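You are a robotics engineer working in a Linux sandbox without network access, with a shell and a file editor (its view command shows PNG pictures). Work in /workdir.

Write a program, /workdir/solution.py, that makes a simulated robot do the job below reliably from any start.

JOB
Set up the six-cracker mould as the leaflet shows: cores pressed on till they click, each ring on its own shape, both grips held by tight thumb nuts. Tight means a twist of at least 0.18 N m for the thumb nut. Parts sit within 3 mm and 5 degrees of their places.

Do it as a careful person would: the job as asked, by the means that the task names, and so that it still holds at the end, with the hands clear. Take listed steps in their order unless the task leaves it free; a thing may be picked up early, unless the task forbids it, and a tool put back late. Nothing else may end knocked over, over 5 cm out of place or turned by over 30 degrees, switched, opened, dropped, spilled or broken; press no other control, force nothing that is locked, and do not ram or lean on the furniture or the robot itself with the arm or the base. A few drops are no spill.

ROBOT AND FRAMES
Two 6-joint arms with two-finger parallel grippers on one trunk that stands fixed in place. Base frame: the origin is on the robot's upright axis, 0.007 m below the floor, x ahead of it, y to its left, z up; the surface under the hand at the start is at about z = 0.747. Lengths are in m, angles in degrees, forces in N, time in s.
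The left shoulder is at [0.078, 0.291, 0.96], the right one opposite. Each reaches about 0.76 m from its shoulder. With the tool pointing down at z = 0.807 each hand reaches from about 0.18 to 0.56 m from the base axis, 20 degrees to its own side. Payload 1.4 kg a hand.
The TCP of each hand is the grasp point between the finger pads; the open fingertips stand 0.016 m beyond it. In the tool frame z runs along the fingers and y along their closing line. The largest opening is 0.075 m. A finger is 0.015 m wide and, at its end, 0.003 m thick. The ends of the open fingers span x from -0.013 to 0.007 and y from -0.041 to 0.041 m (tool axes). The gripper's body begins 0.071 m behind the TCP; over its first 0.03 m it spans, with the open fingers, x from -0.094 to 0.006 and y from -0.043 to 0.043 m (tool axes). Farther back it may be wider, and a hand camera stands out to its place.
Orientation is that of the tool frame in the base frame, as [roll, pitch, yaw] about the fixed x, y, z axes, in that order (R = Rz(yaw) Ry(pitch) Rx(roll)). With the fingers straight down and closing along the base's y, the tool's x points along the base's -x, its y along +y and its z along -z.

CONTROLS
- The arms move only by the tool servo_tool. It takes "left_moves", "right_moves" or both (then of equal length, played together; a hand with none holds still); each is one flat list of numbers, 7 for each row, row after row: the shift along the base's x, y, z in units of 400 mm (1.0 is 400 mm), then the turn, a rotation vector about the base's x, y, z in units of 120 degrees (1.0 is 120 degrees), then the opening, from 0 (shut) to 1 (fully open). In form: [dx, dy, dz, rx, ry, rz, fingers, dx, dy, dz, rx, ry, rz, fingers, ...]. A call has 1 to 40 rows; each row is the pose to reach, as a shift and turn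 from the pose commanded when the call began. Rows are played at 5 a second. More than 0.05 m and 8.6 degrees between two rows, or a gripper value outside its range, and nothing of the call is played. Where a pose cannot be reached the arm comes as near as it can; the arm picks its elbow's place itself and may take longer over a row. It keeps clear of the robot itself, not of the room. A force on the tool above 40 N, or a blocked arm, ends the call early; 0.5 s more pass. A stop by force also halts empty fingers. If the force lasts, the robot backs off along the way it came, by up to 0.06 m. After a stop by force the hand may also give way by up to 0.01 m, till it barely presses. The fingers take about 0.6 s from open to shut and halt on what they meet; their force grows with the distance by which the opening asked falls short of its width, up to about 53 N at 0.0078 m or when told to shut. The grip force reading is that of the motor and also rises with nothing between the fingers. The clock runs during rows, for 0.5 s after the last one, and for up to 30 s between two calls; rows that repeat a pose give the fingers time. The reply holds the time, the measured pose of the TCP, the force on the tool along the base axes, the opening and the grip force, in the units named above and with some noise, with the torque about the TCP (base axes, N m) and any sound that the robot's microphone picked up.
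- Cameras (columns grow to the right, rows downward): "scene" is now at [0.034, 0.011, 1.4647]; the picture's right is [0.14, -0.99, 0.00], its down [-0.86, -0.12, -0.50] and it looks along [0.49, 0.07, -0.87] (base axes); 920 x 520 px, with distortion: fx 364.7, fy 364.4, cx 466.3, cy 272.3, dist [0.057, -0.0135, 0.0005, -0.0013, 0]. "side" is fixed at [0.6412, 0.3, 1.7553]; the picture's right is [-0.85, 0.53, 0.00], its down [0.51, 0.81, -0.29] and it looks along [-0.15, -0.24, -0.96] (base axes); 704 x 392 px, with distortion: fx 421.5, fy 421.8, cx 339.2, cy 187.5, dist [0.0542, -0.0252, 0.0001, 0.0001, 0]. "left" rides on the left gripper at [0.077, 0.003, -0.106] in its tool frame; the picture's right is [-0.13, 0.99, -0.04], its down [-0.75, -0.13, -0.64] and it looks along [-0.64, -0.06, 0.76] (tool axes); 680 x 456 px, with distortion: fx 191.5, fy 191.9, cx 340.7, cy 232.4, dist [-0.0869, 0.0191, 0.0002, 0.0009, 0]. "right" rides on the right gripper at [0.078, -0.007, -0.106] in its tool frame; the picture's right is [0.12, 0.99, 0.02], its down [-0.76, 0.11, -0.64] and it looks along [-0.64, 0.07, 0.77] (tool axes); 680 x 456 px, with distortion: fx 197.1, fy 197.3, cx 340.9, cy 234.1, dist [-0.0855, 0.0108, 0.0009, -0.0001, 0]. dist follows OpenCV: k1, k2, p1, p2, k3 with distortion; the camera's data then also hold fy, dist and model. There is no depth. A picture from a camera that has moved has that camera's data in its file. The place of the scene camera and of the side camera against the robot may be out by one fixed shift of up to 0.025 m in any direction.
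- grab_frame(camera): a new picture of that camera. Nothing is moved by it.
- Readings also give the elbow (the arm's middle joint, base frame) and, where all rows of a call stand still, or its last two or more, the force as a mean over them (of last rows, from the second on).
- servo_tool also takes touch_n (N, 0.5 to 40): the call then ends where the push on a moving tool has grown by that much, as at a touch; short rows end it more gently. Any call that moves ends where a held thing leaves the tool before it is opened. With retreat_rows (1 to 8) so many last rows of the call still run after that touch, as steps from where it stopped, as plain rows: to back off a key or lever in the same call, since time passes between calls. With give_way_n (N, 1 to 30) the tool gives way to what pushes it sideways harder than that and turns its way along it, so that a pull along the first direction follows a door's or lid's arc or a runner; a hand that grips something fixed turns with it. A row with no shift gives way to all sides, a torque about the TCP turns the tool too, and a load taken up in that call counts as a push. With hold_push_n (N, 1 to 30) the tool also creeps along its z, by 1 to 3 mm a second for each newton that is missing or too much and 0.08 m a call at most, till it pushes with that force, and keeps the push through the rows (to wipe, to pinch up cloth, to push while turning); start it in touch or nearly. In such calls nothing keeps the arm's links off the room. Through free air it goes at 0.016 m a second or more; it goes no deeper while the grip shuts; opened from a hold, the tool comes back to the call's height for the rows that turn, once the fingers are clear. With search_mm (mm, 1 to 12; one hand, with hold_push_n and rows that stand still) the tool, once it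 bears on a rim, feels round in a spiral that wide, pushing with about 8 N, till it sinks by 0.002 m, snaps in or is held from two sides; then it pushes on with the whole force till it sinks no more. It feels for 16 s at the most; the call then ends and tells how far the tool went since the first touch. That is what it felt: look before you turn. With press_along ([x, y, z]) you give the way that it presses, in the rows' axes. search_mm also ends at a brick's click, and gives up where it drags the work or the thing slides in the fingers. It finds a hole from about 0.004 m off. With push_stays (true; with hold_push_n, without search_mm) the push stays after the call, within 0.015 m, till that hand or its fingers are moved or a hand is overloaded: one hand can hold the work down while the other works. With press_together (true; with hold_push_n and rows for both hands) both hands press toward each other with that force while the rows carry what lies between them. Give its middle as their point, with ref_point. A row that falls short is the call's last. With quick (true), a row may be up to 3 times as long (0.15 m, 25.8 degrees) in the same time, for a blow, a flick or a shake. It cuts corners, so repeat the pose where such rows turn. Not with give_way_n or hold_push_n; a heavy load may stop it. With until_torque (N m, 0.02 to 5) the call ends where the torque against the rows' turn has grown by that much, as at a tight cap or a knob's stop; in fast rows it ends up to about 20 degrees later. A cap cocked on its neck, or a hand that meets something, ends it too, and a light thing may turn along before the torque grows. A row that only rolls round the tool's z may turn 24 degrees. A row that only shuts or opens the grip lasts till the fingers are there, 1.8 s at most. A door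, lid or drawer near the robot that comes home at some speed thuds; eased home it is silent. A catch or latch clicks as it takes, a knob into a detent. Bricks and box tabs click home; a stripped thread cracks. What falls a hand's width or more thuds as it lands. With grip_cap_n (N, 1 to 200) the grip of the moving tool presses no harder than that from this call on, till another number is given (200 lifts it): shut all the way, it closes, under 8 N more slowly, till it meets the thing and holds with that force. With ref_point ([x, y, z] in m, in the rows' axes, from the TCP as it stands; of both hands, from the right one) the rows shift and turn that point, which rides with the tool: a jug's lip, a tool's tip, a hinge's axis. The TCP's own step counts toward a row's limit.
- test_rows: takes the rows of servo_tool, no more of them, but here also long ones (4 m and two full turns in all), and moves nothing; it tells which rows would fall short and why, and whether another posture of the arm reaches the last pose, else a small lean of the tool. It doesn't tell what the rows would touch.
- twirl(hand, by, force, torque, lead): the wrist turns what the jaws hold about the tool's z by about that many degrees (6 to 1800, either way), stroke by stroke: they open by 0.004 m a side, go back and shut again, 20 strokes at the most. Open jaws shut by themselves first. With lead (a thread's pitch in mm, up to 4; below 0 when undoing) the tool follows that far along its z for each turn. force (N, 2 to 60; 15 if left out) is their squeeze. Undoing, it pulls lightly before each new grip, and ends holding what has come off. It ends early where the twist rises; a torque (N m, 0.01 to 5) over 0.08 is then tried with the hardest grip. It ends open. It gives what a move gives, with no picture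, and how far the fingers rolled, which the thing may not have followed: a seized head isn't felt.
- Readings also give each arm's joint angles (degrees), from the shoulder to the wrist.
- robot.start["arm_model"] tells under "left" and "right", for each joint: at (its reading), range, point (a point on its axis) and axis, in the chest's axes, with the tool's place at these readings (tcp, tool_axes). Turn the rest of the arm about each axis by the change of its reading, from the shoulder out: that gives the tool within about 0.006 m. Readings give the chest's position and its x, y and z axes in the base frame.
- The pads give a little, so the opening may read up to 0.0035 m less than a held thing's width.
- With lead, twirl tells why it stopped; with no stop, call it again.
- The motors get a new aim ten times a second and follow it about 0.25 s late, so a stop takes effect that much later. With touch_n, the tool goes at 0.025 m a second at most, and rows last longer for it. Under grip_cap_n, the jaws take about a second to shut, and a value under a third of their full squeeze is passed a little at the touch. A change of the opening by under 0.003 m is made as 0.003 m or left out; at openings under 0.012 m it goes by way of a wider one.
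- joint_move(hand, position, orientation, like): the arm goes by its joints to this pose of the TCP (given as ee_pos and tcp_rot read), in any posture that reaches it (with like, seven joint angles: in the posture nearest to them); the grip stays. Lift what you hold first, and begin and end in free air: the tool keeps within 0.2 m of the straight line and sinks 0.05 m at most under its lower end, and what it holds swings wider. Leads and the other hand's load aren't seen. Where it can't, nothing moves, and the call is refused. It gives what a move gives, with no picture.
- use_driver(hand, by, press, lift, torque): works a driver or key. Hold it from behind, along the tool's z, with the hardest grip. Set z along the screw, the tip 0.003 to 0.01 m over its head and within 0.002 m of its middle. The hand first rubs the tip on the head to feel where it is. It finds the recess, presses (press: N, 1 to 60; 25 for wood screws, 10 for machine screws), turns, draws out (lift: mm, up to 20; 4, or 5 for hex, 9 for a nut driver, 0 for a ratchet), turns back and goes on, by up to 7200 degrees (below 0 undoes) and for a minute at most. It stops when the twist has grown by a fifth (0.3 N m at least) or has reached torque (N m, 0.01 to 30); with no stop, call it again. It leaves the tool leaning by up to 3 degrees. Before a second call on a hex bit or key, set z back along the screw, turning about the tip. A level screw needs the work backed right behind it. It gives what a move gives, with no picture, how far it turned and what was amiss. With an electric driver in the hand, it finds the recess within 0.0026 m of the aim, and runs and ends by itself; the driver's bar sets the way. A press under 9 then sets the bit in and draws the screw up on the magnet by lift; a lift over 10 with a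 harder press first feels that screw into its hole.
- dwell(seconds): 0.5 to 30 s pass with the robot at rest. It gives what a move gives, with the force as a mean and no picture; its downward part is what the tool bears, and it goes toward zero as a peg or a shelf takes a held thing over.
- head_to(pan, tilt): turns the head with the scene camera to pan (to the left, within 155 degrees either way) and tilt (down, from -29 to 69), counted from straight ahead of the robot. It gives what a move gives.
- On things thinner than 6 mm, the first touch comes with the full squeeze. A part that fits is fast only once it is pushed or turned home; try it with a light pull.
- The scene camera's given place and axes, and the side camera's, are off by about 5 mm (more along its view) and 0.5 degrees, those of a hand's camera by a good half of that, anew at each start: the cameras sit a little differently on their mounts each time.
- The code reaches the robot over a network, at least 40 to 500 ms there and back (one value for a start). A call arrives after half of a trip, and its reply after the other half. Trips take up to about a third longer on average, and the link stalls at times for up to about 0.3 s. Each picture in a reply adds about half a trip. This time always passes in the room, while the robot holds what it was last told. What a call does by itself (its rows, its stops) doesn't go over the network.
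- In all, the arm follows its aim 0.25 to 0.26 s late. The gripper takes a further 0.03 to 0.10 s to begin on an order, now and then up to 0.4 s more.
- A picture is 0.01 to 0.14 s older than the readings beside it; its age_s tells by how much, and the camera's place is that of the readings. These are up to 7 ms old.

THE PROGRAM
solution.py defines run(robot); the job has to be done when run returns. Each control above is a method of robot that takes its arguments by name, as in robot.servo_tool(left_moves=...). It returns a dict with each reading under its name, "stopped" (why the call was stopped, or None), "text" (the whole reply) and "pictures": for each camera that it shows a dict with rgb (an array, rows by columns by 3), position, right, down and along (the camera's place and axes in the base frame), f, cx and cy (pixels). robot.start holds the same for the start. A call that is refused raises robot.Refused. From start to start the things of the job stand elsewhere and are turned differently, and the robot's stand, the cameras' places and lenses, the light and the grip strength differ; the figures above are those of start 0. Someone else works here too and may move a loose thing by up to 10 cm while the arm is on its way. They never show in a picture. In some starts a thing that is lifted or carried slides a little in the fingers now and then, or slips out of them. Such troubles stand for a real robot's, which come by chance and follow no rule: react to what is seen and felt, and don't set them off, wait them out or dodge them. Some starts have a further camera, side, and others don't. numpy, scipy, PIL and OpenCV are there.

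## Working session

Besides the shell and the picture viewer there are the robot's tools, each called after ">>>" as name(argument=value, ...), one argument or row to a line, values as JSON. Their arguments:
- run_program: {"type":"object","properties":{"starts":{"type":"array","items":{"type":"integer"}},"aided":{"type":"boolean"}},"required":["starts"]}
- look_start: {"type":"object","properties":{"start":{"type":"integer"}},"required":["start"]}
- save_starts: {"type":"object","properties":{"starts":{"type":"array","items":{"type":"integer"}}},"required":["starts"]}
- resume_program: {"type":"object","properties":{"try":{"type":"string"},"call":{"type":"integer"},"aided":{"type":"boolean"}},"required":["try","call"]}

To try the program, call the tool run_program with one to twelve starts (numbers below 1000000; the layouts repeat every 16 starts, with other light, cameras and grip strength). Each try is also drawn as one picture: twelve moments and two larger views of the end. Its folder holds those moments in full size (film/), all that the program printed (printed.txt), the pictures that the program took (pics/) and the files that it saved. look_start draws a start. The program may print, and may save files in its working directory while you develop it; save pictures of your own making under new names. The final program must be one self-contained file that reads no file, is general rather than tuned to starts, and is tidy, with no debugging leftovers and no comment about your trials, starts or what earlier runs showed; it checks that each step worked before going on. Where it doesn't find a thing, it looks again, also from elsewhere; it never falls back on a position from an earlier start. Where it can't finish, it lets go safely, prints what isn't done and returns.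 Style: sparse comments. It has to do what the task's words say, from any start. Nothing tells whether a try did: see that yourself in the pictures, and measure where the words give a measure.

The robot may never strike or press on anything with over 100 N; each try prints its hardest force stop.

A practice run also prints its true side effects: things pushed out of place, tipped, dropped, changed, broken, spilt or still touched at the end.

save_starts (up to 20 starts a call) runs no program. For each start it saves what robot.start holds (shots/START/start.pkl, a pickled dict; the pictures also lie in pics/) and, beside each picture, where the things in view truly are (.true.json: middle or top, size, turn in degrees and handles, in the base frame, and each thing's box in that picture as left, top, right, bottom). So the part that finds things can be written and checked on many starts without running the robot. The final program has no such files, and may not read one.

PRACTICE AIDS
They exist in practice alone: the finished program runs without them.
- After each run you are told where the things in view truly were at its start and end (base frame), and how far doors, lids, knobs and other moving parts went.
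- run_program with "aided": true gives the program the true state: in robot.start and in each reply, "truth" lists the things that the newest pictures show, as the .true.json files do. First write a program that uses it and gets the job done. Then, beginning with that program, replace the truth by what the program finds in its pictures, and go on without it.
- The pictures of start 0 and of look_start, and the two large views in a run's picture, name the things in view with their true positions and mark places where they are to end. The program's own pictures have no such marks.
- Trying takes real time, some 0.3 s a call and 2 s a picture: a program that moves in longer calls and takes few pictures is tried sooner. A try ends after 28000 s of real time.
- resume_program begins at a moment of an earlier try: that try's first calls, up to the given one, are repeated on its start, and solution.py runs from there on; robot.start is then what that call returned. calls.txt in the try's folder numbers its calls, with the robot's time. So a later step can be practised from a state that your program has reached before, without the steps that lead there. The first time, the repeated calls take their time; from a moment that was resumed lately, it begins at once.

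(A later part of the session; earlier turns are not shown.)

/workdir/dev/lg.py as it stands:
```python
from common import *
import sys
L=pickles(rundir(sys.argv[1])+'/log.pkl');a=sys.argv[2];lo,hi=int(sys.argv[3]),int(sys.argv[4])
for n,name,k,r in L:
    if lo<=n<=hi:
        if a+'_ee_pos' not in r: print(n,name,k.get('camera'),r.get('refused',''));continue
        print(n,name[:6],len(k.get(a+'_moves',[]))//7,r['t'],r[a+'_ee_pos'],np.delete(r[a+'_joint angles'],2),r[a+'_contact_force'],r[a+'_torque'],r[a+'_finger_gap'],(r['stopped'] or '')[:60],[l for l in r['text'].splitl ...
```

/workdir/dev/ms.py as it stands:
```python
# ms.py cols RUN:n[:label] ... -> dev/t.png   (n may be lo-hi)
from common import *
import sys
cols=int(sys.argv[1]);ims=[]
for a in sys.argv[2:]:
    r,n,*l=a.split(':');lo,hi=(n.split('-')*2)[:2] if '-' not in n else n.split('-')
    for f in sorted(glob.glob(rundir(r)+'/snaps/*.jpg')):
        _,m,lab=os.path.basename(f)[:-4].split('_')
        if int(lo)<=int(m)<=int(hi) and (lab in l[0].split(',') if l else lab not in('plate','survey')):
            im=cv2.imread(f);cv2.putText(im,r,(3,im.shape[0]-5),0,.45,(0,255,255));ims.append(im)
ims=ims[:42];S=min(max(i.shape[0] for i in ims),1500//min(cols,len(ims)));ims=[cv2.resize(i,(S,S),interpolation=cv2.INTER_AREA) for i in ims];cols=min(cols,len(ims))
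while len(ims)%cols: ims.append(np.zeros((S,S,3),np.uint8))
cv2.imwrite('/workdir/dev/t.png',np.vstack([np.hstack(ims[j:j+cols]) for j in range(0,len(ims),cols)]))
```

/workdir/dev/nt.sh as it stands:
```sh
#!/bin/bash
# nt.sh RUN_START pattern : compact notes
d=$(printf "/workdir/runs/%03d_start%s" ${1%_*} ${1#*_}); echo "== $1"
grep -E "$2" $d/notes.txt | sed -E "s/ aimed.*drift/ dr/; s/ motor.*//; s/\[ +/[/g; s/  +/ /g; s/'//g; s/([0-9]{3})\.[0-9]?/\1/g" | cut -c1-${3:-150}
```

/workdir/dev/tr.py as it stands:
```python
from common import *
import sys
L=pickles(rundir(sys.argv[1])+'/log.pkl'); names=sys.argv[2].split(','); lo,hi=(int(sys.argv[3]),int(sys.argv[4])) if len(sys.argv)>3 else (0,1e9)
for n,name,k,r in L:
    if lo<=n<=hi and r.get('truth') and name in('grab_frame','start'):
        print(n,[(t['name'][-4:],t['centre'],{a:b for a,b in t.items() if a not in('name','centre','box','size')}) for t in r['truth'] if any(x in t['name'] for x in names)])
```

>>> run_program(
  starts=[1,2,4,5,6,8,11,12],
  aided=true,
)

```text
start 1: the program ran to its end; ended at 649 s after 419 calls; force stops 0; side effects: none; picture: runs/031_start1/film.png
truly, at the start (base frame, m): round ring middle [0.526, 0.242, 0.753], turned 144.0 degrees; six-sided ring middle [0.602, 0.247, 0.753], turned 103.0 degrees; square ring middle [0.754, -0.163, 0.753], turned -113.0 degrees; round ring middle [0.638, -0.179, 0.753], turned 85.0 degrees; six-sided ring middle [0.547, -0.166, 0.753], turned 167.0 degrees; square ring middle [0.727, 0.33, 0.753], turned -179.0 degrees; wooden grip middle [0.519, 0.128, 0.753], turned 96.0 degrees; wooden grip middle [0.513, -0.037, 0.753], turned -83.0 degrees; mould core middle [0.395, 0.223, 0.752], turned 2.0 degrees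; mould core middle [0.412, 0.114, 0.752], turned -27.0 degrees; mould core middle [0.433, 0.028, 0.756], turned -123.0 degrees; mould core middle [0.436, -0.013, 0.752], turned 5.0 degrees; mould core middle [0.45, -0.063, 0.752], turned 12.0 degrees; mould core middle [0.478, -0.143, 0.752], turned -82.0 degrees; thumb nut middle [0.427, 0.263, 0.75], turned -147.0 degrees; thumb nut middle [0.519, -0.226, 0.75], turned -138.0 degrees
truly, at the end (base frame, m): round ring middle [0.533, 0.242, 0.753], turned 144.0 degrees; six-sided ring middle [0.609, 0.247, 0.753], turned 103.0 degrees; square ring middle [0.762, -0.162, 0.753], turned -113.0 degrees; round ring middle [0.646, -0.178, 0.753], turned 85.0 degrees; six-sided ring middle [0.555, -0.166, 0.753], turned 168.0 degrees; square ring middle [0.739, 0.335, 0.751], turned -180.0 degrees; wooden grip middle [0.486, 0.124, 0.753], turned 97.0 degrees; wooden grip middle [0.506, -0.038, 0.753], turned -83.0 degrees; mould core middle [0.558, 0.038, 0.778], turned -96.0 degrees; mould core middle [0.567, -0.037, 0.778], turned -145.0 degrees; mould core middle [0.549, 0.113, 0.778], turned -96.0 degrees; mould core middle [0.644, -0.027, 0.778], turned 127.0 degrees; mould core middle [0.625, 0.123, 0.778], turned -132.0 degrees; mould core middle [0.733, 0.054, 0.752], turned 74.0 degrees; thumb nut middle [0.432, 0.263, 0.75], turned -147.0 degrees; thumb nut middle [0.525, -0.226, 0.75], turned -137.0 degrees
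trying again: a core is not where it was seen
trying again: the far middle core is not home
trying again: the far middle core has left its place
trying again: a place cannot be looked at
trying again: a place cannot be looked at
trying again: a place cannot be looked at
trying again: a place cannot be looked at
trying again: a place cannot be looked at
trying again: a place cannot be looked at
.middle) + np.pi / 4)]
             ~~~~~~~~~~~~^^^^^^^^^^^^^^^^^^^^^^^^^^^^^^^^^^^^^^^^^^^^^^^^^^^^^^^^^^^^^^^^^^^^^^^^^^^^^^^^^^^^^^^^^^^^^^^^^^^^^^^^^^^^^^
  File "solution.py", line 1576, in look_at
    raise Trouble("a place cannot be looked at")
<run_path>.Trouble: a place cannot be looked at

start 2: the program ran to its end; ended at 539 s after 347 calls; force stops 0; side effects: none; picture: runs/031_start2/film.png
truly, at the start (base frame, m): round ring middle [0.391, 0.653, 0.756], turned 146.0 degrees; six-sided ring middle [0.308, 0.602, 0.756], turned 85.0 degrees; square ring middle [0.206, 0.571, 0.756], turned 160.0 degrees; round ring middle [0.611, 0.198, 0.756], turned -159.0 degrees; six-sided ring middle [0.503, 0.168, 0.756], turned -169.0 degrees; square ring middle [0.69, 0.289, 0.756], turned -59.0 degrees; wooden grip middle [0.324, 0.396, 0.756], turned 127.0 degrees; wooden grip middle [0.412, 0.259, 0.756], turned 133.0 degrees; mould core middle [0.204, 0.385, 0.755], turned -61.0 degrees; mould core middle [0.247, 0.347, 0.755], turned 6.0 degrees; mould core middle [0.306, 0.316, 0.755], turned 67.0 degrees; mould core middle [0.312, 0.291, 0.759], turned -175.0 degrees; mould core middle [0.338, 0.25, 0.755], turned 17.0 degrees; mould core middle [0.369, 0.208, 0.755], turned 121.0 degrees; thumb nut middle [0.167, 0.471, 0.753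], turned 28.0 degrees; thumb nut middle [0.463, 0.092, 0.753], turned -82.0 degrees
truly, at the end (base frame, m): round ring middle [0.391, 0.653, 0.756], turned 146.0 degrees; six-sided ring middle [0.308, 0.602, 0.756], turned 85.0 degrees; square ring middle [0.206, 0.571, 0.756], turned 160.0 degrees; round ring middle [0.611, 0.198, 0.756], turned -159.0 degrees; six-sided ring middle [0.503, 0.168, 0.756], turned -169.0 degrees; square ring middle [0.69, 0.289, 0.756], turned -59.0 degrees; wooden grip middle [0.324, 0.396, 0.756], turned 127.0 degrees; wooden grip middle [0.412, 0.259, 0.756], turned 133.0 degrees; mould core middle [0.206, 0.384, 0.755], turned -37.0 degrees; mould core middle [0.496, 0.341, 0.783], turned -122.0 degrees; mould core middle [0.395, 0.47, 0.783], turned -74.0 degrees; mould core middle [0.512, 0.457, 0.783], turned -61.0 degrees; mould core middle [0.445, 0.406, 0.783], turned -98.0 degrees; mould core middle [0.562, 0.392, 0.783], turned -89.0 degrees; thumb nut middle [0.167, 0.471, 0.753], turned 28.0 degrees; thumb nut middle [0.463, 0.092, 0.753], turned -82.0 degrees
trying again: a move fell short
trying again: stopped in row 12 (left hand): the arm was blocked (arm near the robot's body); the commanded pose is now the measured one
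trying again: a move fell short
trying again: a move fell short
trying again: a move fell short
trying again: a move fell short
trying again: a move fell short
trying again: a move fell short
trying again: a move fell short
f: [q for a, b in zip((self.aim,) + stations, stations) for q in self.line(a, b)]})
    ~~~~~^^^^^^^^^^^^^^^^^^^^^^^^^^^^^^^^^^^^^^^^^^^^^^^^^^^^^^^^^^^^^^^^^^^^^^^^^^^^^^^^^^^^^^^^
  File "solution.py", line 704, in servo
    raise Trouble("a move fell short")
<run_path>.Trouble: a move fell short

start 4: the program ran to its end; ended at 1186 s after 790 calls; force stops 0; side effects: none; picture: runs/031_start4/film.png
truly, at the start (base frame, m): round ring middle [0.467, 0.299, 0.767], turned -84.0 degrees; six-sided ring middle [0.548, 0.28, 0.767], turned -96.0 degrees; square ring middle [0.615, 0.246, 0.767], turned 77.0 degrees; round ring middle [0.439, -0.221, 0.764], turned -111.0 degrees; six-sided ring middle [0.381, -0.139, 0.767], turned -138.0 degrees; square ring middle [0.589, -0.201, 0.765], turned -151.0 degrees; wooden grip middle [0.405, 0.166, 0.767], turned 43.0 degrees; wooden grip middle [0.387, -0.026, 0.767], turned -105.0 degrees; mould core middle [0.347, 0.277, 0.765], turned -12.0 degrees; mould core middle [0.291, 0.192, 0.756], turned 122.0 degrees; mould core middle [0.347, 0.109, 0.765], turned 48.0 degrees; mould core middle [0.341, 0.06, 0.765], turned 150.0 degrees; mould core middle [0.331, 0.036, 0.77], turned -178.0 degrees; mould core middle [0.323, -0.055, 0.765], turned 61.0 degrees; thumb nut middle [0.39, 0.327, 0.764], turned -62.0 degrees; thumb nut middle [0.283, -0.089, 0.764], turned -142.0 degrees
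truly, at the end (base frame, m): round ring middle [0.508, 0.137, 0.782], turned -108.0 degrees; six-sided ring middle [0.571, 0.047, 0.782], turned -102.0 degrees; square ring middle [0.586, 0.123, 0.782], turned 79.0 degrees; round ring middle [0.557, -0.03, 0.782], turned 54.0 degrees; six-sided ring middle [0.494, 0.062, 0.782], turned -101.0 degrees; square ring middle [0.48, -0.014, 0.782], turned -100.0 degrees; wooden grip middle [0.505, -0.088, 0.782], turned -11.0 degrees; wooden grip middle [0.559, 0.195, 0.782], turned -11.0 degrees; mould core middle [0.586, 0.122, 0.792], turned 150.0 degrees; mould core middle [0.494, 0.062, 0.792], turned -155.0 degrees; mould core middle [0.572, 0.047, 0.792], turned -131.0 degrees; mould core middle [0.557, -0.029, 0.792], turned -148.0 degrees; mould core middle [0.479, -0.014, 0.792], turned 156.0 degrees; mould core middle [0.509, 0.137, 0.792], turned -160.0 degrees; thumb nut middle [0.56, 0.196, 0.805], turned -60.0 degrees; thumb nut middle [0.283, -0.089, 0.764], turned -142.0 degrees
trying again: a core is not where it was seen
trying again: there is no room to take a yellow
trying again: the hand does not find the plate
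trying again: the hand does not find the plate
trying again: the hand does not find the plate
trying again: the hand does not find the plate
trying again: the hand does not find the plate
trying again: the hand does not find the plate
trying again: the hand does not find the plate
^
  File "solution.py", line 1816, in tighten
    point = apply(self.plate_seen(arm.look()), pinch)
                  ~~~~~~~~~~~~~~~^^^^^^^^^^^^
  File "solution.py", line 1707, in plate_seen
    raise Trouble("the hand does not find the plate")
<run_path>.Trouble: the hand does not find the plate

start 5: the program ran to its end; ended at 969 s after 506 calls; force stops 0; side effects: none; picture: runs/031_start5/film.png
truly, at the start (base frame, m): round ring middle [0.749, 0.284, 0.761], turned 88.0 degrees; six-sided ring middle [0.627, 0.28, 0.761], turned 144.0 degrees; square ring middle [0.534, 0.273, 0.761], turned 117.0 degrees; round ring middle [0.654, -0.209, 0.761], turned 178.0 degrees; six-sided ring middle [0.559, -0.214, 0.761], turned 175.0 degrees; square ring middle [0.758, -0.208, 0.761], turned 137.0 degrees; wooden grip middle [0.537, 0.156, 0.761], turned -121.0 degrees; wooden grip middle [0.537, -0.034, 0.761], turned 89.0 degrees; mould core middle [0.461, 0.25, 0.76], turned 13.0 degrees; mould core middle [0.447, 0.185, 0.76], turned -25.0 degrees; mould core middle [0.452, 0.1, 0.764], turned 116.0 degrees; mould core middle [0.447, 0.033, 0.764], turned -163.0 degrees; mould core middle [0.458, -0.01, 0.76], turned -20.0 degrees; mould core middle [0.478, -0.064, 0.76], turned -78.0 degrees; thumb nut middle [0.435, 0.29, 0.759], turned 170.0 degrees; thumb nut middle [0.493, -0.108, 0.759], turned -33.0 degrees
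truly, at the end (base frame, m): round ring middle [0.758, 0.276, 0.761], turned 86.0 degrees; six-sided ring middle [0.635, 0.275, 0.761], turned 142.0 degrees; square ring middle [0.542, 0.272, 0.761], turned 115.0 degrees; round ring middle [0.649, -0.214, 0.761], turned 176.0 degrees; six-sided ring middle [0.553, -0.217, 0.761], turned 173.0 degrees; square ring middle [0.752, -0.216, 0.761], turned 136.0 degrees; wooden grip middle [0.488, 0.155, 0.761], turned -92.0 degrees; wooden grip middle [0.481, -0.034, 0.761], turned 88.0 degrees; mould core middle [0.659, 0.035, 0.781], turned -154.0 degrees; mould core middle [0.625, -0.03, 0.788], turned 153.0 degrees; mould core middle [0.548, 0.051, 0.788], turned 130.0 degrees; mould core middle [0.55, 0.129, 0.788], turned -143.0 degrees; mould core middle [0.545, -0.027, 0.788], turned 135.0 degrees; mould core middle [0.631, 0.127, 0.788], turned 127.0 degrees; thumb nut middle [0.475, 0.3, 0.759], turned 133.0 degrees; thumb nut middle [0.479, -0.153, 0.759], turned -62.0 degrees
trying again: a core is not where it was seen
trying again: the far middle core is not home
trying again: the far middle core has left its place
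trying again: a core is not where it was seen
trying again: a core is not where it was seen
trying again: a core is not where it was seen
trying again: a core is not where it was seen
trying again: a core is not where it was seen
trying again: a core is not where it was seen
art)
    ~~~~~~~~~~~~^^^^^^
  File "solution.py", line 1614, in inspect
    self.locate(core, views, 0.008)
    ~~~~~~~~~~~^^^^^^^^^^^^^^^^^^^^
  File "solution.py", line 1604, in locate
    raise Trouble(f"a {part.kind} is not where it was seen")
<run_path>.Trouble: a core is not where it was seen

start 6: the program ran to its end; ended at 2495 s after 1621 calls; force stops 0; side effects: none; picture: runs/031_start6/film.png
truly, at the start (base frame, m): round ring middle [0.696, 0.31, 0.76], turned -23.0 degrees; six-sided ring middle [0.636, -0.218, 0.76], turned -76.0 degrees; square ring middle [0.463, 0.271, 0.76], turned -60.0 degrees; round ring middle [0.583, 0.294, 0.76], turned -171.0 degrees; six-sided ring middle [0.513, -0.242, 0.76], turned -154.0 degrees; square ring middle [0.721, -0.154, 0.76], turned -98.0 degrees; wooden grip middle [0.488, 0.125, 0.76], turned -113.0 degrees; wooden grip middle [0.502, -0.054, 0.76], turned 114.0 degrees; mould core middle [0.381, 0.198, 0.759], turned 108.0 degrees; mould core middle [0.385, 0.132, 0.759], turned 9.0 degrees; mould core middle [0.413, 0.08, 0.763], turned -142.0 degrees; mould core middle [0.428, -0.01, 0.763], turned 91.0 degrees; mould core middle [0.447, -0.06, 0.763], turned -136.0 degrees; mould core middle [0.446, -0.114, 0.763], turned 116.0 degrees; thumb nut middle [0.378, 0.283, 0.758], turned 103.0 degrees; thumb nut middle [0.442, -0.204, 0.758], turned 163.0 degrees
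truly, at the end (base frame, m): round ring middle [0.632, -0.028, 0.776], turned -49.0 degrees; six-sided ring middle [0.626, 0.047, 0.776], turned -85.0 degrees; square ring middle [0.619, 0.122, 0.776], turned -85.0 degrees; round ring middle [0.542, 0.116, 0.776], turned 146.0 degrees; six-sided ring middle [0.548, 0.041, 0.776], turned -145.0 degrees; square ring middle [0.554, -0.034, 0.776], turned -86.0 degrees; wooden grip middle [0.48, 0.124, 0.76], turned -85.0 degrees; wooden grip middle [0.494, -0.054, 0.76], turned 95.0 degrees; mould core middle [0.626, 0.047, 0.785], turned -123.0 degrees; mould core middle [0.632, -0.028, 0.785], turned 171.0 degrees; mould core middle [0.542, 0.116, 0.785], turned -132.0 degrees; mould core middle [0.62, 0.122, 0.785], turned 132.0 degrees; mould core middle [0.555, -0.034, 0.785], turned -146.0 degrees; mould core middle [0.549, 0.041, 0.785], turned 139.0 degrees; thumb nut middle [0.436, 0.279, 0.758], turned 172.0 degrees; thumb nut middle [0.45, -0.202, 0.758], turned 163.0 degrees
solution.py", line 696, in servo
    reply = arms[0].robot.servo_tool(**moves, **options)
  File "solution.py", line 2069, in call
    if _time.time() - s._t0 > s.limit: raise RuntimeError('time limit')
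                                       ^^^^^^^^^^^^^^^^^^^^^^^^^^^^^^^^
RuntimeError: time limit

start 8: the program ran to its end; ended at 1071 s after 650 calls; force stops 0; side effects: none; picture: runs/031_start8/film.png
truly, at the start (base frame, m): round ring middle [0.728, 0.065, 0.763], turned -46.0 degrees; six-sided ring middle [0.63, -0.36, 0.763], turned -85.0 degrees; square ring middle [0.581, 0.121, 0.763], turned 152.0 degrees; round ring middle [0.508, -0.363, 0.763], turned 65.0 degrees; six-sided ring middle [0.653, 0.072, 0.763], turned 95.0 degrees; square ring middle [0.694, -0.394, 0.763], turned 58.0 degrees; wooden grip middle [0.515, -0.062, 0.763], turned 98.0 degrees; wooden grip middle [0.514, -0.244, 0.763], turned 91.0 degrees; mould core middle [0.421, -0.003, 0.753], turned -99.0 degrees; mould core middle [0.405, -0.082, 0.753], turned 113.0 degrees; mould core middle [0.435, -0.131, 0.762], turned 28.0 degrees; mould core middle [0.478, -0.139, 0.766], turned 131.0 degrees; mould core middle [0.481, -0.26, 0.762], turned 22.0 degrees; mould core middle [0.45, -0.307, 0.762], turned 28.0 degrees; thumb nut middle [0.427, 0.056, 0.754], turned -147.0 degrees; thumb nut middle [0.44, -0.378, 0.761], turned -8.0 degrees
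truly, at the end (base frame, m): round ring middle [0.653, 0.074, 0.781], turned -100.0 degrees; six-sided ring middle [0.565, -0.14, 0.779], turned -94.0 degrees; square ring middle [0.56, -0.215, 0.779], turned 177.0 degrees; round ring middle [0.57, -0.065, 0.779], turned 91.0 degrees; six-sided ring middle [0.643, -0.145, 0.779], turned 88.0 degrees; square ring middle [0.647, -0.07, 0.779], turned 86.0 degrees; wooden grip middle [0.509, -0.061, 0.763], turned 86.0 degrees; wooden grip middle [0.497, -0.242, 0.763], turned 86.0 degrees; mould core middle [0.638, -0.22, 0.788], turned 173.0 degrees; mould core middle [0.561, -0.215, 0.788], turned -176.0 degrees; mould core middle [0.648, -0.07, 0.788], turned -110.0 degrees; mould core middle [0.57, -0.065, 0.788], turned 133.0 degrees; mould core middle [0.643, -0.145, 0.788], turned -86.0 degrees; mould core middle [0.565, -0.14, 0.788], turned 155.0 degrees; thumb nut middle [0.5, 0.065, 0.764], turned -144.0 degrees; thumb nut middle [0.451, -0.38, 0.761], turned -7.0 degrees
trying again: a yellow is not where it was seen
trying again: a yellow is not where it was seen
trying again: no part for the far right yellow ring can be had
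trying again: a yellow is not where it was seen
trying again: a yellow is not where it was seen
trying again: a yellow is not where it was seen
trying again: a yellow is not where it was seen
trying again: no part for the far right yellow ring can be had
trying again: a yellow is not where it was seen
ove)
    ~~~~~~~~~^^^^^^
  File "solution.py", line 1649, in take
    self.locate(part, [first], 0.007)
    ~~~~~~~~~~~^^^^^^^^^^^^^^^^^^^^^^
  File "solution.py", line 1604, in locate
    raise Trouble(f"a {part.kind} is not where it was seen")
<run_path>.Trouble: a yellow is not where it was seen

start 11: the program ran to its end; ended at 2529 s after 1522 calls; force stops 0; side effects: gm nut0 is still touched; picture: runs/031_start11/film.png
truly, at the start (base frame, m): round ring middle [0.67, 0.436, 0.758], turned 39.0 degrees; six-sided ring middle [0.553, 0.4, 0.761], turned 18.0 degrees; square ring middle [0.56, -0.07, 0.761], turned -64.0 degrees; round ring middle [0.462, 0.37, 0.761], turned 54.0 degrees; six-sided ring middle [0.656, -0.127, 0.761], turned 76.0 degrees; square ring middle [0.713, -0.043, 0.761], turned -109.0 degrees; wooden grip middle [0.485, 0.209, 0.761], turned 114.0 degrees; wooden grip middle [0.501, 0.045, 0.761], turned 107.0 degrees; mould core middle [0.412, 0.297, 0.76], turned -37.0 degrees; mould core middle [0.401, 0.176, 0.764], turned 92.0 degrees; mould core middle [0.42, 0.139, 0.764], turned -136.0 degrees; mould core middle [0.44, 0.082, 0.764], turned -105.0 degrees; mould core middle [0.459, 0.043, 0.76], turned -57.0 degrees; mould core middle [0.447, -0.014, 0.764], turned 179.0 degrees; thumb nut middle [0.375, 0.332, 0.759], turned 171.0 degrees; thumb nut middle [0.476, -0.131, 0.759], turned -161.0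 degrees
truly, at the end (base frame, m): round ring middle [0.65, 0.074, 0.777], turned 30.0 degrees; six-sided ring middle [0.559, 0.131, 0.777], turned -17.0 degrees; square ring middle [0.576, 0.058, 0.777], turned -77.0 degrees; round ring middle [0.542, 0.203, 0.777], turned 14.0 degrees; six-sided ring middle [0.634, 0.148, 0.777], turned 161.0 degrees; square ring middle [0.617, 0.221, 0.777], turned -78.0 degrees; wooden grip middle [0.479, 0.208, 0.761], turned 103.0 degrees; wooden grip middle [0.513, 0.049, 0.761], turned 105.0 degrees; mould core middle [0.634, 0.148, 0.786], turned -111.0 degrees; mould core middle [0.543, 0.203, 0.786], turned 98.0 degrees; mould core middle [0.559, 0.131, 0.786], turned -123.0 degrees; mould core middle [0.617, 0.22, 0.786], turned -76.0 degrees; mould core middle [0.65, 0.075, 0.786], turned -105.0 degrees; mould core middle [0.575, 0.058, 0.786], turned -153.0 degrees; thumb nut middle [0.427, 0.336, 0.8], turned 29.0 degrees; thumb nut middle [0.487, -0.126, 0.759], turned -161.0 degrees
trying again: a pose is out of reach
a=self.name)["pictures"][self.name]
              ~~~~~~~~~~~~~~~~~~~~~^^^^^^^^^^^^^^^^^^
  File "solution.py", line 2069, in call
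    if _time.time() - s._t0 > s.limit: raise RuntimeError('time limit')
                                       ^^^^^^^^^^^^^^^^^^^^^^^^^^^^^^^^
RuntimeError: time limit

start 12: the program ran to its end; ended at 2143 s after 1502 calls; force stops 0; side effects: gm nut0 is still touched; picture: runs/031_start12/film.png
truly, at the start (base frame, m): round ring middle [0.708, 0.083, 0.756], turned -98.0 degrees; six-sided ring middle [0.572, -0.369, 0.756], turned -144.0 degrees; square ring middle [0.569, 0.152, 0.756], turned 148.0 degrees; round ring middle [0.675, -0.392, 0.756], turned 128.0 degrees; six-sided ring middle [0.43, -0.356, 0.756], turned 10.0 degrees; square ring middle [0.614, 0.12, 0.756], turned -31.0 degrees; wooden grip middle [0.519, -0.021, 0.756], turned -83.0 degrees; wooden grip middle [0.469, -0.183, 0.756], turned 67.0 degrees; mould core middle [0.377, 0.045, 0.746], turned 152.0 degrees; mould core middle [0.379, -0.014, 0.746], turned 3.0 degrees; mould core middle [0.424, -0.066, 0.759], turned -28.0 degrees; mould core middle [0.417, -0.138, 0.759], turned -104.0 degrees; mould core middle [0.402, -0.166, 0.759], turned -141.0 degrees; mould core middle [0.396, -0.221, 0.755], turned 52.0 degrees; thumb nut middle [0.431, 0.139, 0.753], turned -105.0 degrees; thumb nut middle [0.39, -0.321, 0.753], turned 75.0 degrees
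truly, at the end (base frame, m): round ring middle [0.559, -0.042, 0.771], turned -120.0 degrees; six-sided ring middle [0.625, -0.126, 0.771], turned -158.0 degrees; square ring middle [0.54, -0.189, 0.771], turned 83.0 degrees; round ring middle [0.614, -0.199, 0.771], turned -164.0 degrees; six-sided ring middle [0.549, -0.116, 0.771], turned 22.0 degrees; square ring middle [0.635, -0.053, 0.771], turned -8.0 degrees; wooden grip middle [0.502, -0.021, 0.756], turned -98.0 degrees; wooden grip middle [0.474, -0.185, 0.756], turned 77.0 degrees; mould core middle [0.635, -0.053, 0.781], turned 118.0 degrees; mould core middle [0.54, -0.189, 0.781], turned 92.0 degrees; mould core middle [0.615, -0.199, 0.781], turned -53.0 degrees; mould core middle [0.55, -0.116, 0.781], turned -129.0 degrees; mould core middle [0.56, -0.042, 0.781], turned -123.0 degrees; mould core middle [0.625, -0.126, 0.781], turned 120.0 degrees; thumb nut middle [0.487, 0.113, 0.753], turned -81.0 degrees; thumb nut middle [0.405, -0.356, 0.753], turned -150.0 degrees
trying again: the hand does not get to a core
trying again: a core is not where it was seen
trying again: a pose is out of reach
trying again: the far right yellow ring does not go on
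trying again: stopped in row 5 (right hand): the held thing left the tool; the commanded pose is now the measured one
solution.py", line 696, in servo
    reply = arms[0].robot.servo_tool(**moves, **options)
  File "solution.py", line 2069, in call
    if _time.time() - s._t0 > s.limit: raise RuntimeError('time limit')
                                       ^^^^^^^^^^^^^^^^^^^^^^^^^^^^^^^^
RuntimeError: time limit
```

```bash
cd /workdir; for s in 1 5; do dev/nt.sh 31_$s 'MOVE|TROUBLE|^k|slide|short|peck|press|confirm' 150 | grep -A28 -m1 '^slide' ; done
```

```text
slide left 45.0 5.2
slide right 45.0 5.2
 short [-97.7 -96.5] told [0. 0.]
 short [-13.5 -14.9] told [-97.7 -96.5]
 short [2.2 2.2] told [-111 -111]
 short [24.2 24.2] told [-111 -111]
 short [22.6 23.1] told [-87. -87.2]
 short [11.4 11.6] told [-64.4 -64.2]
 short [1.8 1.9] told [-53. -52.6]
MOVE 283 core [459 -224 757] tilt 0 cost 0.5 (right, 40, 11, far right core, [635, -36.0, 787], 21, 40)
 peck 296 core [1.9 -0. 0.6] dr [0. 0.]
 press 13 [] [-1.7, -1.3, 12.3] [-0.9 -0.8 -6. ]
 press 20 [heard: snap] [0.5, 0.1, 17.2] [-2.7 -1.4 -11. ]
 confirm 303 far right core [0.2 -0.1 0.1] tilt 0.3 merit 0.80
MOVE 310 core [461 209 756] tilt 0 cost 0.2 (left, 30, -52, far left core, [619, 117, 787], -23, 30)
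 peck 326 core [0.9 -0.1 0.9] dr [0. 0.]
 press 13 [] [6.0, -1.6, 12.8] [-2.3 -1.3 -4.1]
 press 20 [heard: snap] [1.9, -1.5, 18.7] [-2.9 2.9 -8. ]
 confirm 333 far left core [-0.1 -0.2 0.3] tilt 0.3 merit 0.55
TROUBLE 340 a core is not where it was seen [advance, deliver, inspect, locate]
MOVE 352 core [457 -238 758] tilt 0 cost 1.0 (left, 50, -54, far middle core, [625, 43.2, 786], -23, 50)
 peck 369 core [0.9 -0.5 6. ] dr [0. 0.]
 peck 372 core [-2.6 1.1 -0. ] dr [0.4 -0.2]
 press 13 [] [-0.1, 0.0, 13.6] [-4.8 2.5 -6. ]
 press 20 [] [-2.5, 1.1, 18.8] [-9.1 1.6 -11.4]
 confirm 381 far middle core [-0. -0.3 4.3] tilt 0.4 merit 0.19
TROUBLE 381 the far middle core is not home [advance, deliver, put_in, confirm]
 confirm 394 far middle core [0. 0. 0.] tilt 0.0 merit -0.01
TROUBLE 394 the far middle core has left its place [advance, press_again, confirm]
slide left 45.0 5.5
slide right 45.0 5.5
 short [-126 -127] told [0. 0.]
 short [-13.3 -14.4] told [-126 -127]
 short [0. 0.6] told [-139 -141]
 short [22. 22.6] told [-139 -141]
 short [20.7 20.7] told [-117 -119]
 short [18.5 18.6] told [-96.7 -98.4]
 short [-6.7 1. ] told [-78.1 -79.8]
MOVE 260 core [461 -192 766] tilt 0 cost 0.1 (right, 25, 7, near right core, [550, -14.8, 798], 29, 25)
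 peck 276 core [-1.3 -1.2 9. ] dr [0. 0.]
 peck 279 core [0.4 0.2 1. ] dr [-0.5 -0.5]
 press 13 [] [-3.3, -0.4, 12.6] [-1.2 -1.2 -2.5]
 press 20 [] [-3.3, -0.9, 19.3] [-2.9 -2.7 -3.8]
 press 26 [heard: snap] [2.7, 0.9, 26.2] [-5.3 -4. -7.2]
 confirm 287 near right core [0. -0. 0.8] tilt 0.3 merit 0.45
MOVE 294 core [459 -127 766] tilt 0 cost 0.2 (left, 30, -32, far left core, [631, 143, 798], -15, 29)
 peck 308 core [2.6 -0.6 -0.3] dr [0. 0.]
 press 13 [] [6.1, -1.5, 11.3] [-0.5 0.9 -5.5]
 press 20 [heard: snap] [3.8, -0.4, 17.8] [-2.7 -0.5 -9.4]
 confirm 315 far left core [-0.1 -0.3 0.4] tilt 0.9 merit 0.56
MOVE 322 core [561 -127 766] tilt 0 cost 0.6 (right, 40, 17, far right core, [629, -16.3, 798], 29, 40)
 peck 338 core [0.8 0. 1.2] dr [0. 0.]
 press 13 [] [-5.0, -1.7, 12.0] [-2.4 -0.8 -4.5]
 press 20 [] [1.7, 1.4, 18.6] [-4.9 -2.5 -8.6]
 press 26 [heard: snap] [3.3, 1.4, 24.4] [-6.3 -2. -12.3]
 confirm 346 far right core [0.1 0.1 0.2] tilt 0.4 merit 0.68
MOVE 353 core [465 266 762] tilt 90 cost 8.2 (left, 15, -12, None, [457, 258, 770], 90, 15)
MOVE 371 core [457 254 761] tilt 90 cost 3.3 (left, 45, -89, None, [451, 64.5, 774], -149, 39)
```

```bash
cd /workdir && dev/nt.sh 31_5 'MOVE|TROUBLE|peck|press|confirm|held' 150 | grep -A16 'far middle core,' | head -20; python3 dev/lg.py 31_1 left 370 381 | cut -c1-260; python3 dev/tr.py 31_1 core 369 394 | grep -o "^[0-9]*\|\[0.6[0-9]*, 0.0[3-7][^}]*}" | tr '\n' ' '; python3 dev/ms.py 6 31_1:352-394 31_5:389-430; grep -h "peck.*core" runs/031*/notes.txt | wc -l;  grep -h -B8 "press 13" runs/031*/notes.txt | grep -c "press 13"
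```

```text
MOVE 389 core [460 69. 768] tilt 0 cost 0.5 (left, 40, -35, far middle core, [629, 65.3, 798], -15, 40)
 held [0.2 -0.1 1.3] [-0. 0.1 0. ] merit 0.48 gap -1.7
 held [-0.1 -0.1 0.3] [-0. -0.1 0. ] merit 0.64 gap -1.7
 held [-0.1 -0. 0. ] [-0. -0.1 0. ] merit 0.65 gap -1.7
 peck 402 core [1.9 -0. 2.9] dr [0. 0.]
 held [0.1 0.1 -1. ] [0. 0.1 -0. ] merit 0.22 gap -1.7
 peck 405 core [1. -0. 3.4] dr [0.8 -0. ]
 held [0.2 -0. 3.4] [0. 0.3 -0. ] merit 0.17 gap -1.7
 peck 408 core [0.8 -0.4 7.1] dr [1.2 -0. ]
 held [-0.1 0. -3.1] [0. 0.3 -0. ] merit 0.13 gap -1.7
 peck 411 core [0.6 -0.2 2.3] dr [1.5 -0.2]
 press 13 [] [2.8, -0.9, 12.7] [-2.2 0. -2.6]
 press 20 [] [1.8, 0.0, 19.2] [-5.6 -0.3 -7.6]
 press 26 [] [2.6, -1.6, 24.4] [-6.8 -0.2 -10.4]
 confirm 421 far middle core [-0.2 -0.5 -0.4] tilt 0.9 merit 0.19
TROUBLE 421 the far middle core is not home [advance, deliver, put_in, confirm]
 confirm 437 far middle core [0. -0. 0.9] tilt 0.0 merit -0.00
370 servo_ 8 582.6 [0.6512, 0.0326, 0.7997] [24.4 63.3 62.2  3.6 92.2  6.7] [-1.2, 1.1, 2.5] [-0.05, 0.05, -0.04] 0.0159  []
371 servo_ 3 583.8 [0.6485, 0.0352, 0.7911] [24.3 63.9 62.2  4.2 92.1  6.7] [-1.7, 1.0, 2.2] [0.0, 0.01, -0.03] 0.0159  []
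372 grab_frame left 
373 servo_ 7 586.0 [0.6456, 0.0356, 0.7859] [24.4 64.3 62.2  4.7 92.1  6.5] [-0.1, 0.0, 13.6] [0.11, -0.03, -0.03] 0.0159  []
374 servo_ 5 587.6 [0.6417, 0.0357, 0.7804] [24.6 64.3 63.   4.4 92.2  6.4] [-2.5, 1.1, 18.8] [-0.11, -0.15, -0.02] 0.0159  []
375 servo_ 4 589.5 [0.6528, 0.0331, 0.7904] [24.4 64.2 63.4  0.7 92.3  6.5] [-7.0, 2.9, 2.4] [-0.01, -0.09, 0.02] 0.0159 stopped in row 4 (left hand): the arm was blocked; the comma []
376 servo_ 3 590.7 [0.649, 0.034, 0.7912] [24.4 64.1 62.   4.  92.2  6.6] [-4.4, 2.8, 1.5] [0.0, -0.1, 0.02] 0.0159  []
377 joint_ 0 591.5 [0.6497, 0.0337, 0.7923] [24.4 64.  62.1  3.7 92.3  6.6] [3.7, -2.1, 0.5] [0.05, 0.06, 0.0] 0.0159  []
378 servo_ 2 592.5 [0.6499, 0.0341, 0.7921] [24.4 64.  62.1  3.7 92.3  6.6] [-2.1, 1.3, 0.6] [-0.02, 0.0, 0.03] 0.0159  []
379 servo_ 3 593.9 [0.6501, 0.0344, 0.7921] [24.4 64.  62.1  3.7 92.3  6.6] [0.5, -0.3, 0.3] [0.02, 0.0, 0.01] 0.0366  []
380 servo_ 4 595.3 [0.648, 0.0345, 0.8228] [23.4 61.1 60.   9.7 87.7  4.3] [-0.8, -0.1, -1.9] [-0.02, -0.05, 0.03] 0.0366  []
381 grab_frame left 
369 [0.631, 0.048, 0.788], {'yaw': 147.0, 'tilt': 1, 'foot_top_z': [0.775, 0.8]} 372 [0.65, 0.039, 0.778], {'yaw': 147.0, 'tilt': 1, 'foot_top_z': [0.765, 0.791]} 381 [0.65, 0.039, 0.778], {'yaw': 147.0, 'tilt': 0, 'foot_top_z': [0.765, 0.791]} 385 [0.65, 0.039, 0.778], {'yaw': 147.0, 'tilt': 0, 'foot_top_z': [0.765, 0.791]} 388 [0.65, 0.039, 0.778], {'yaw': 147.0, 'tilt': 0, 'foot_top_z': [0.765, 0.791]} 394 72
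47
```

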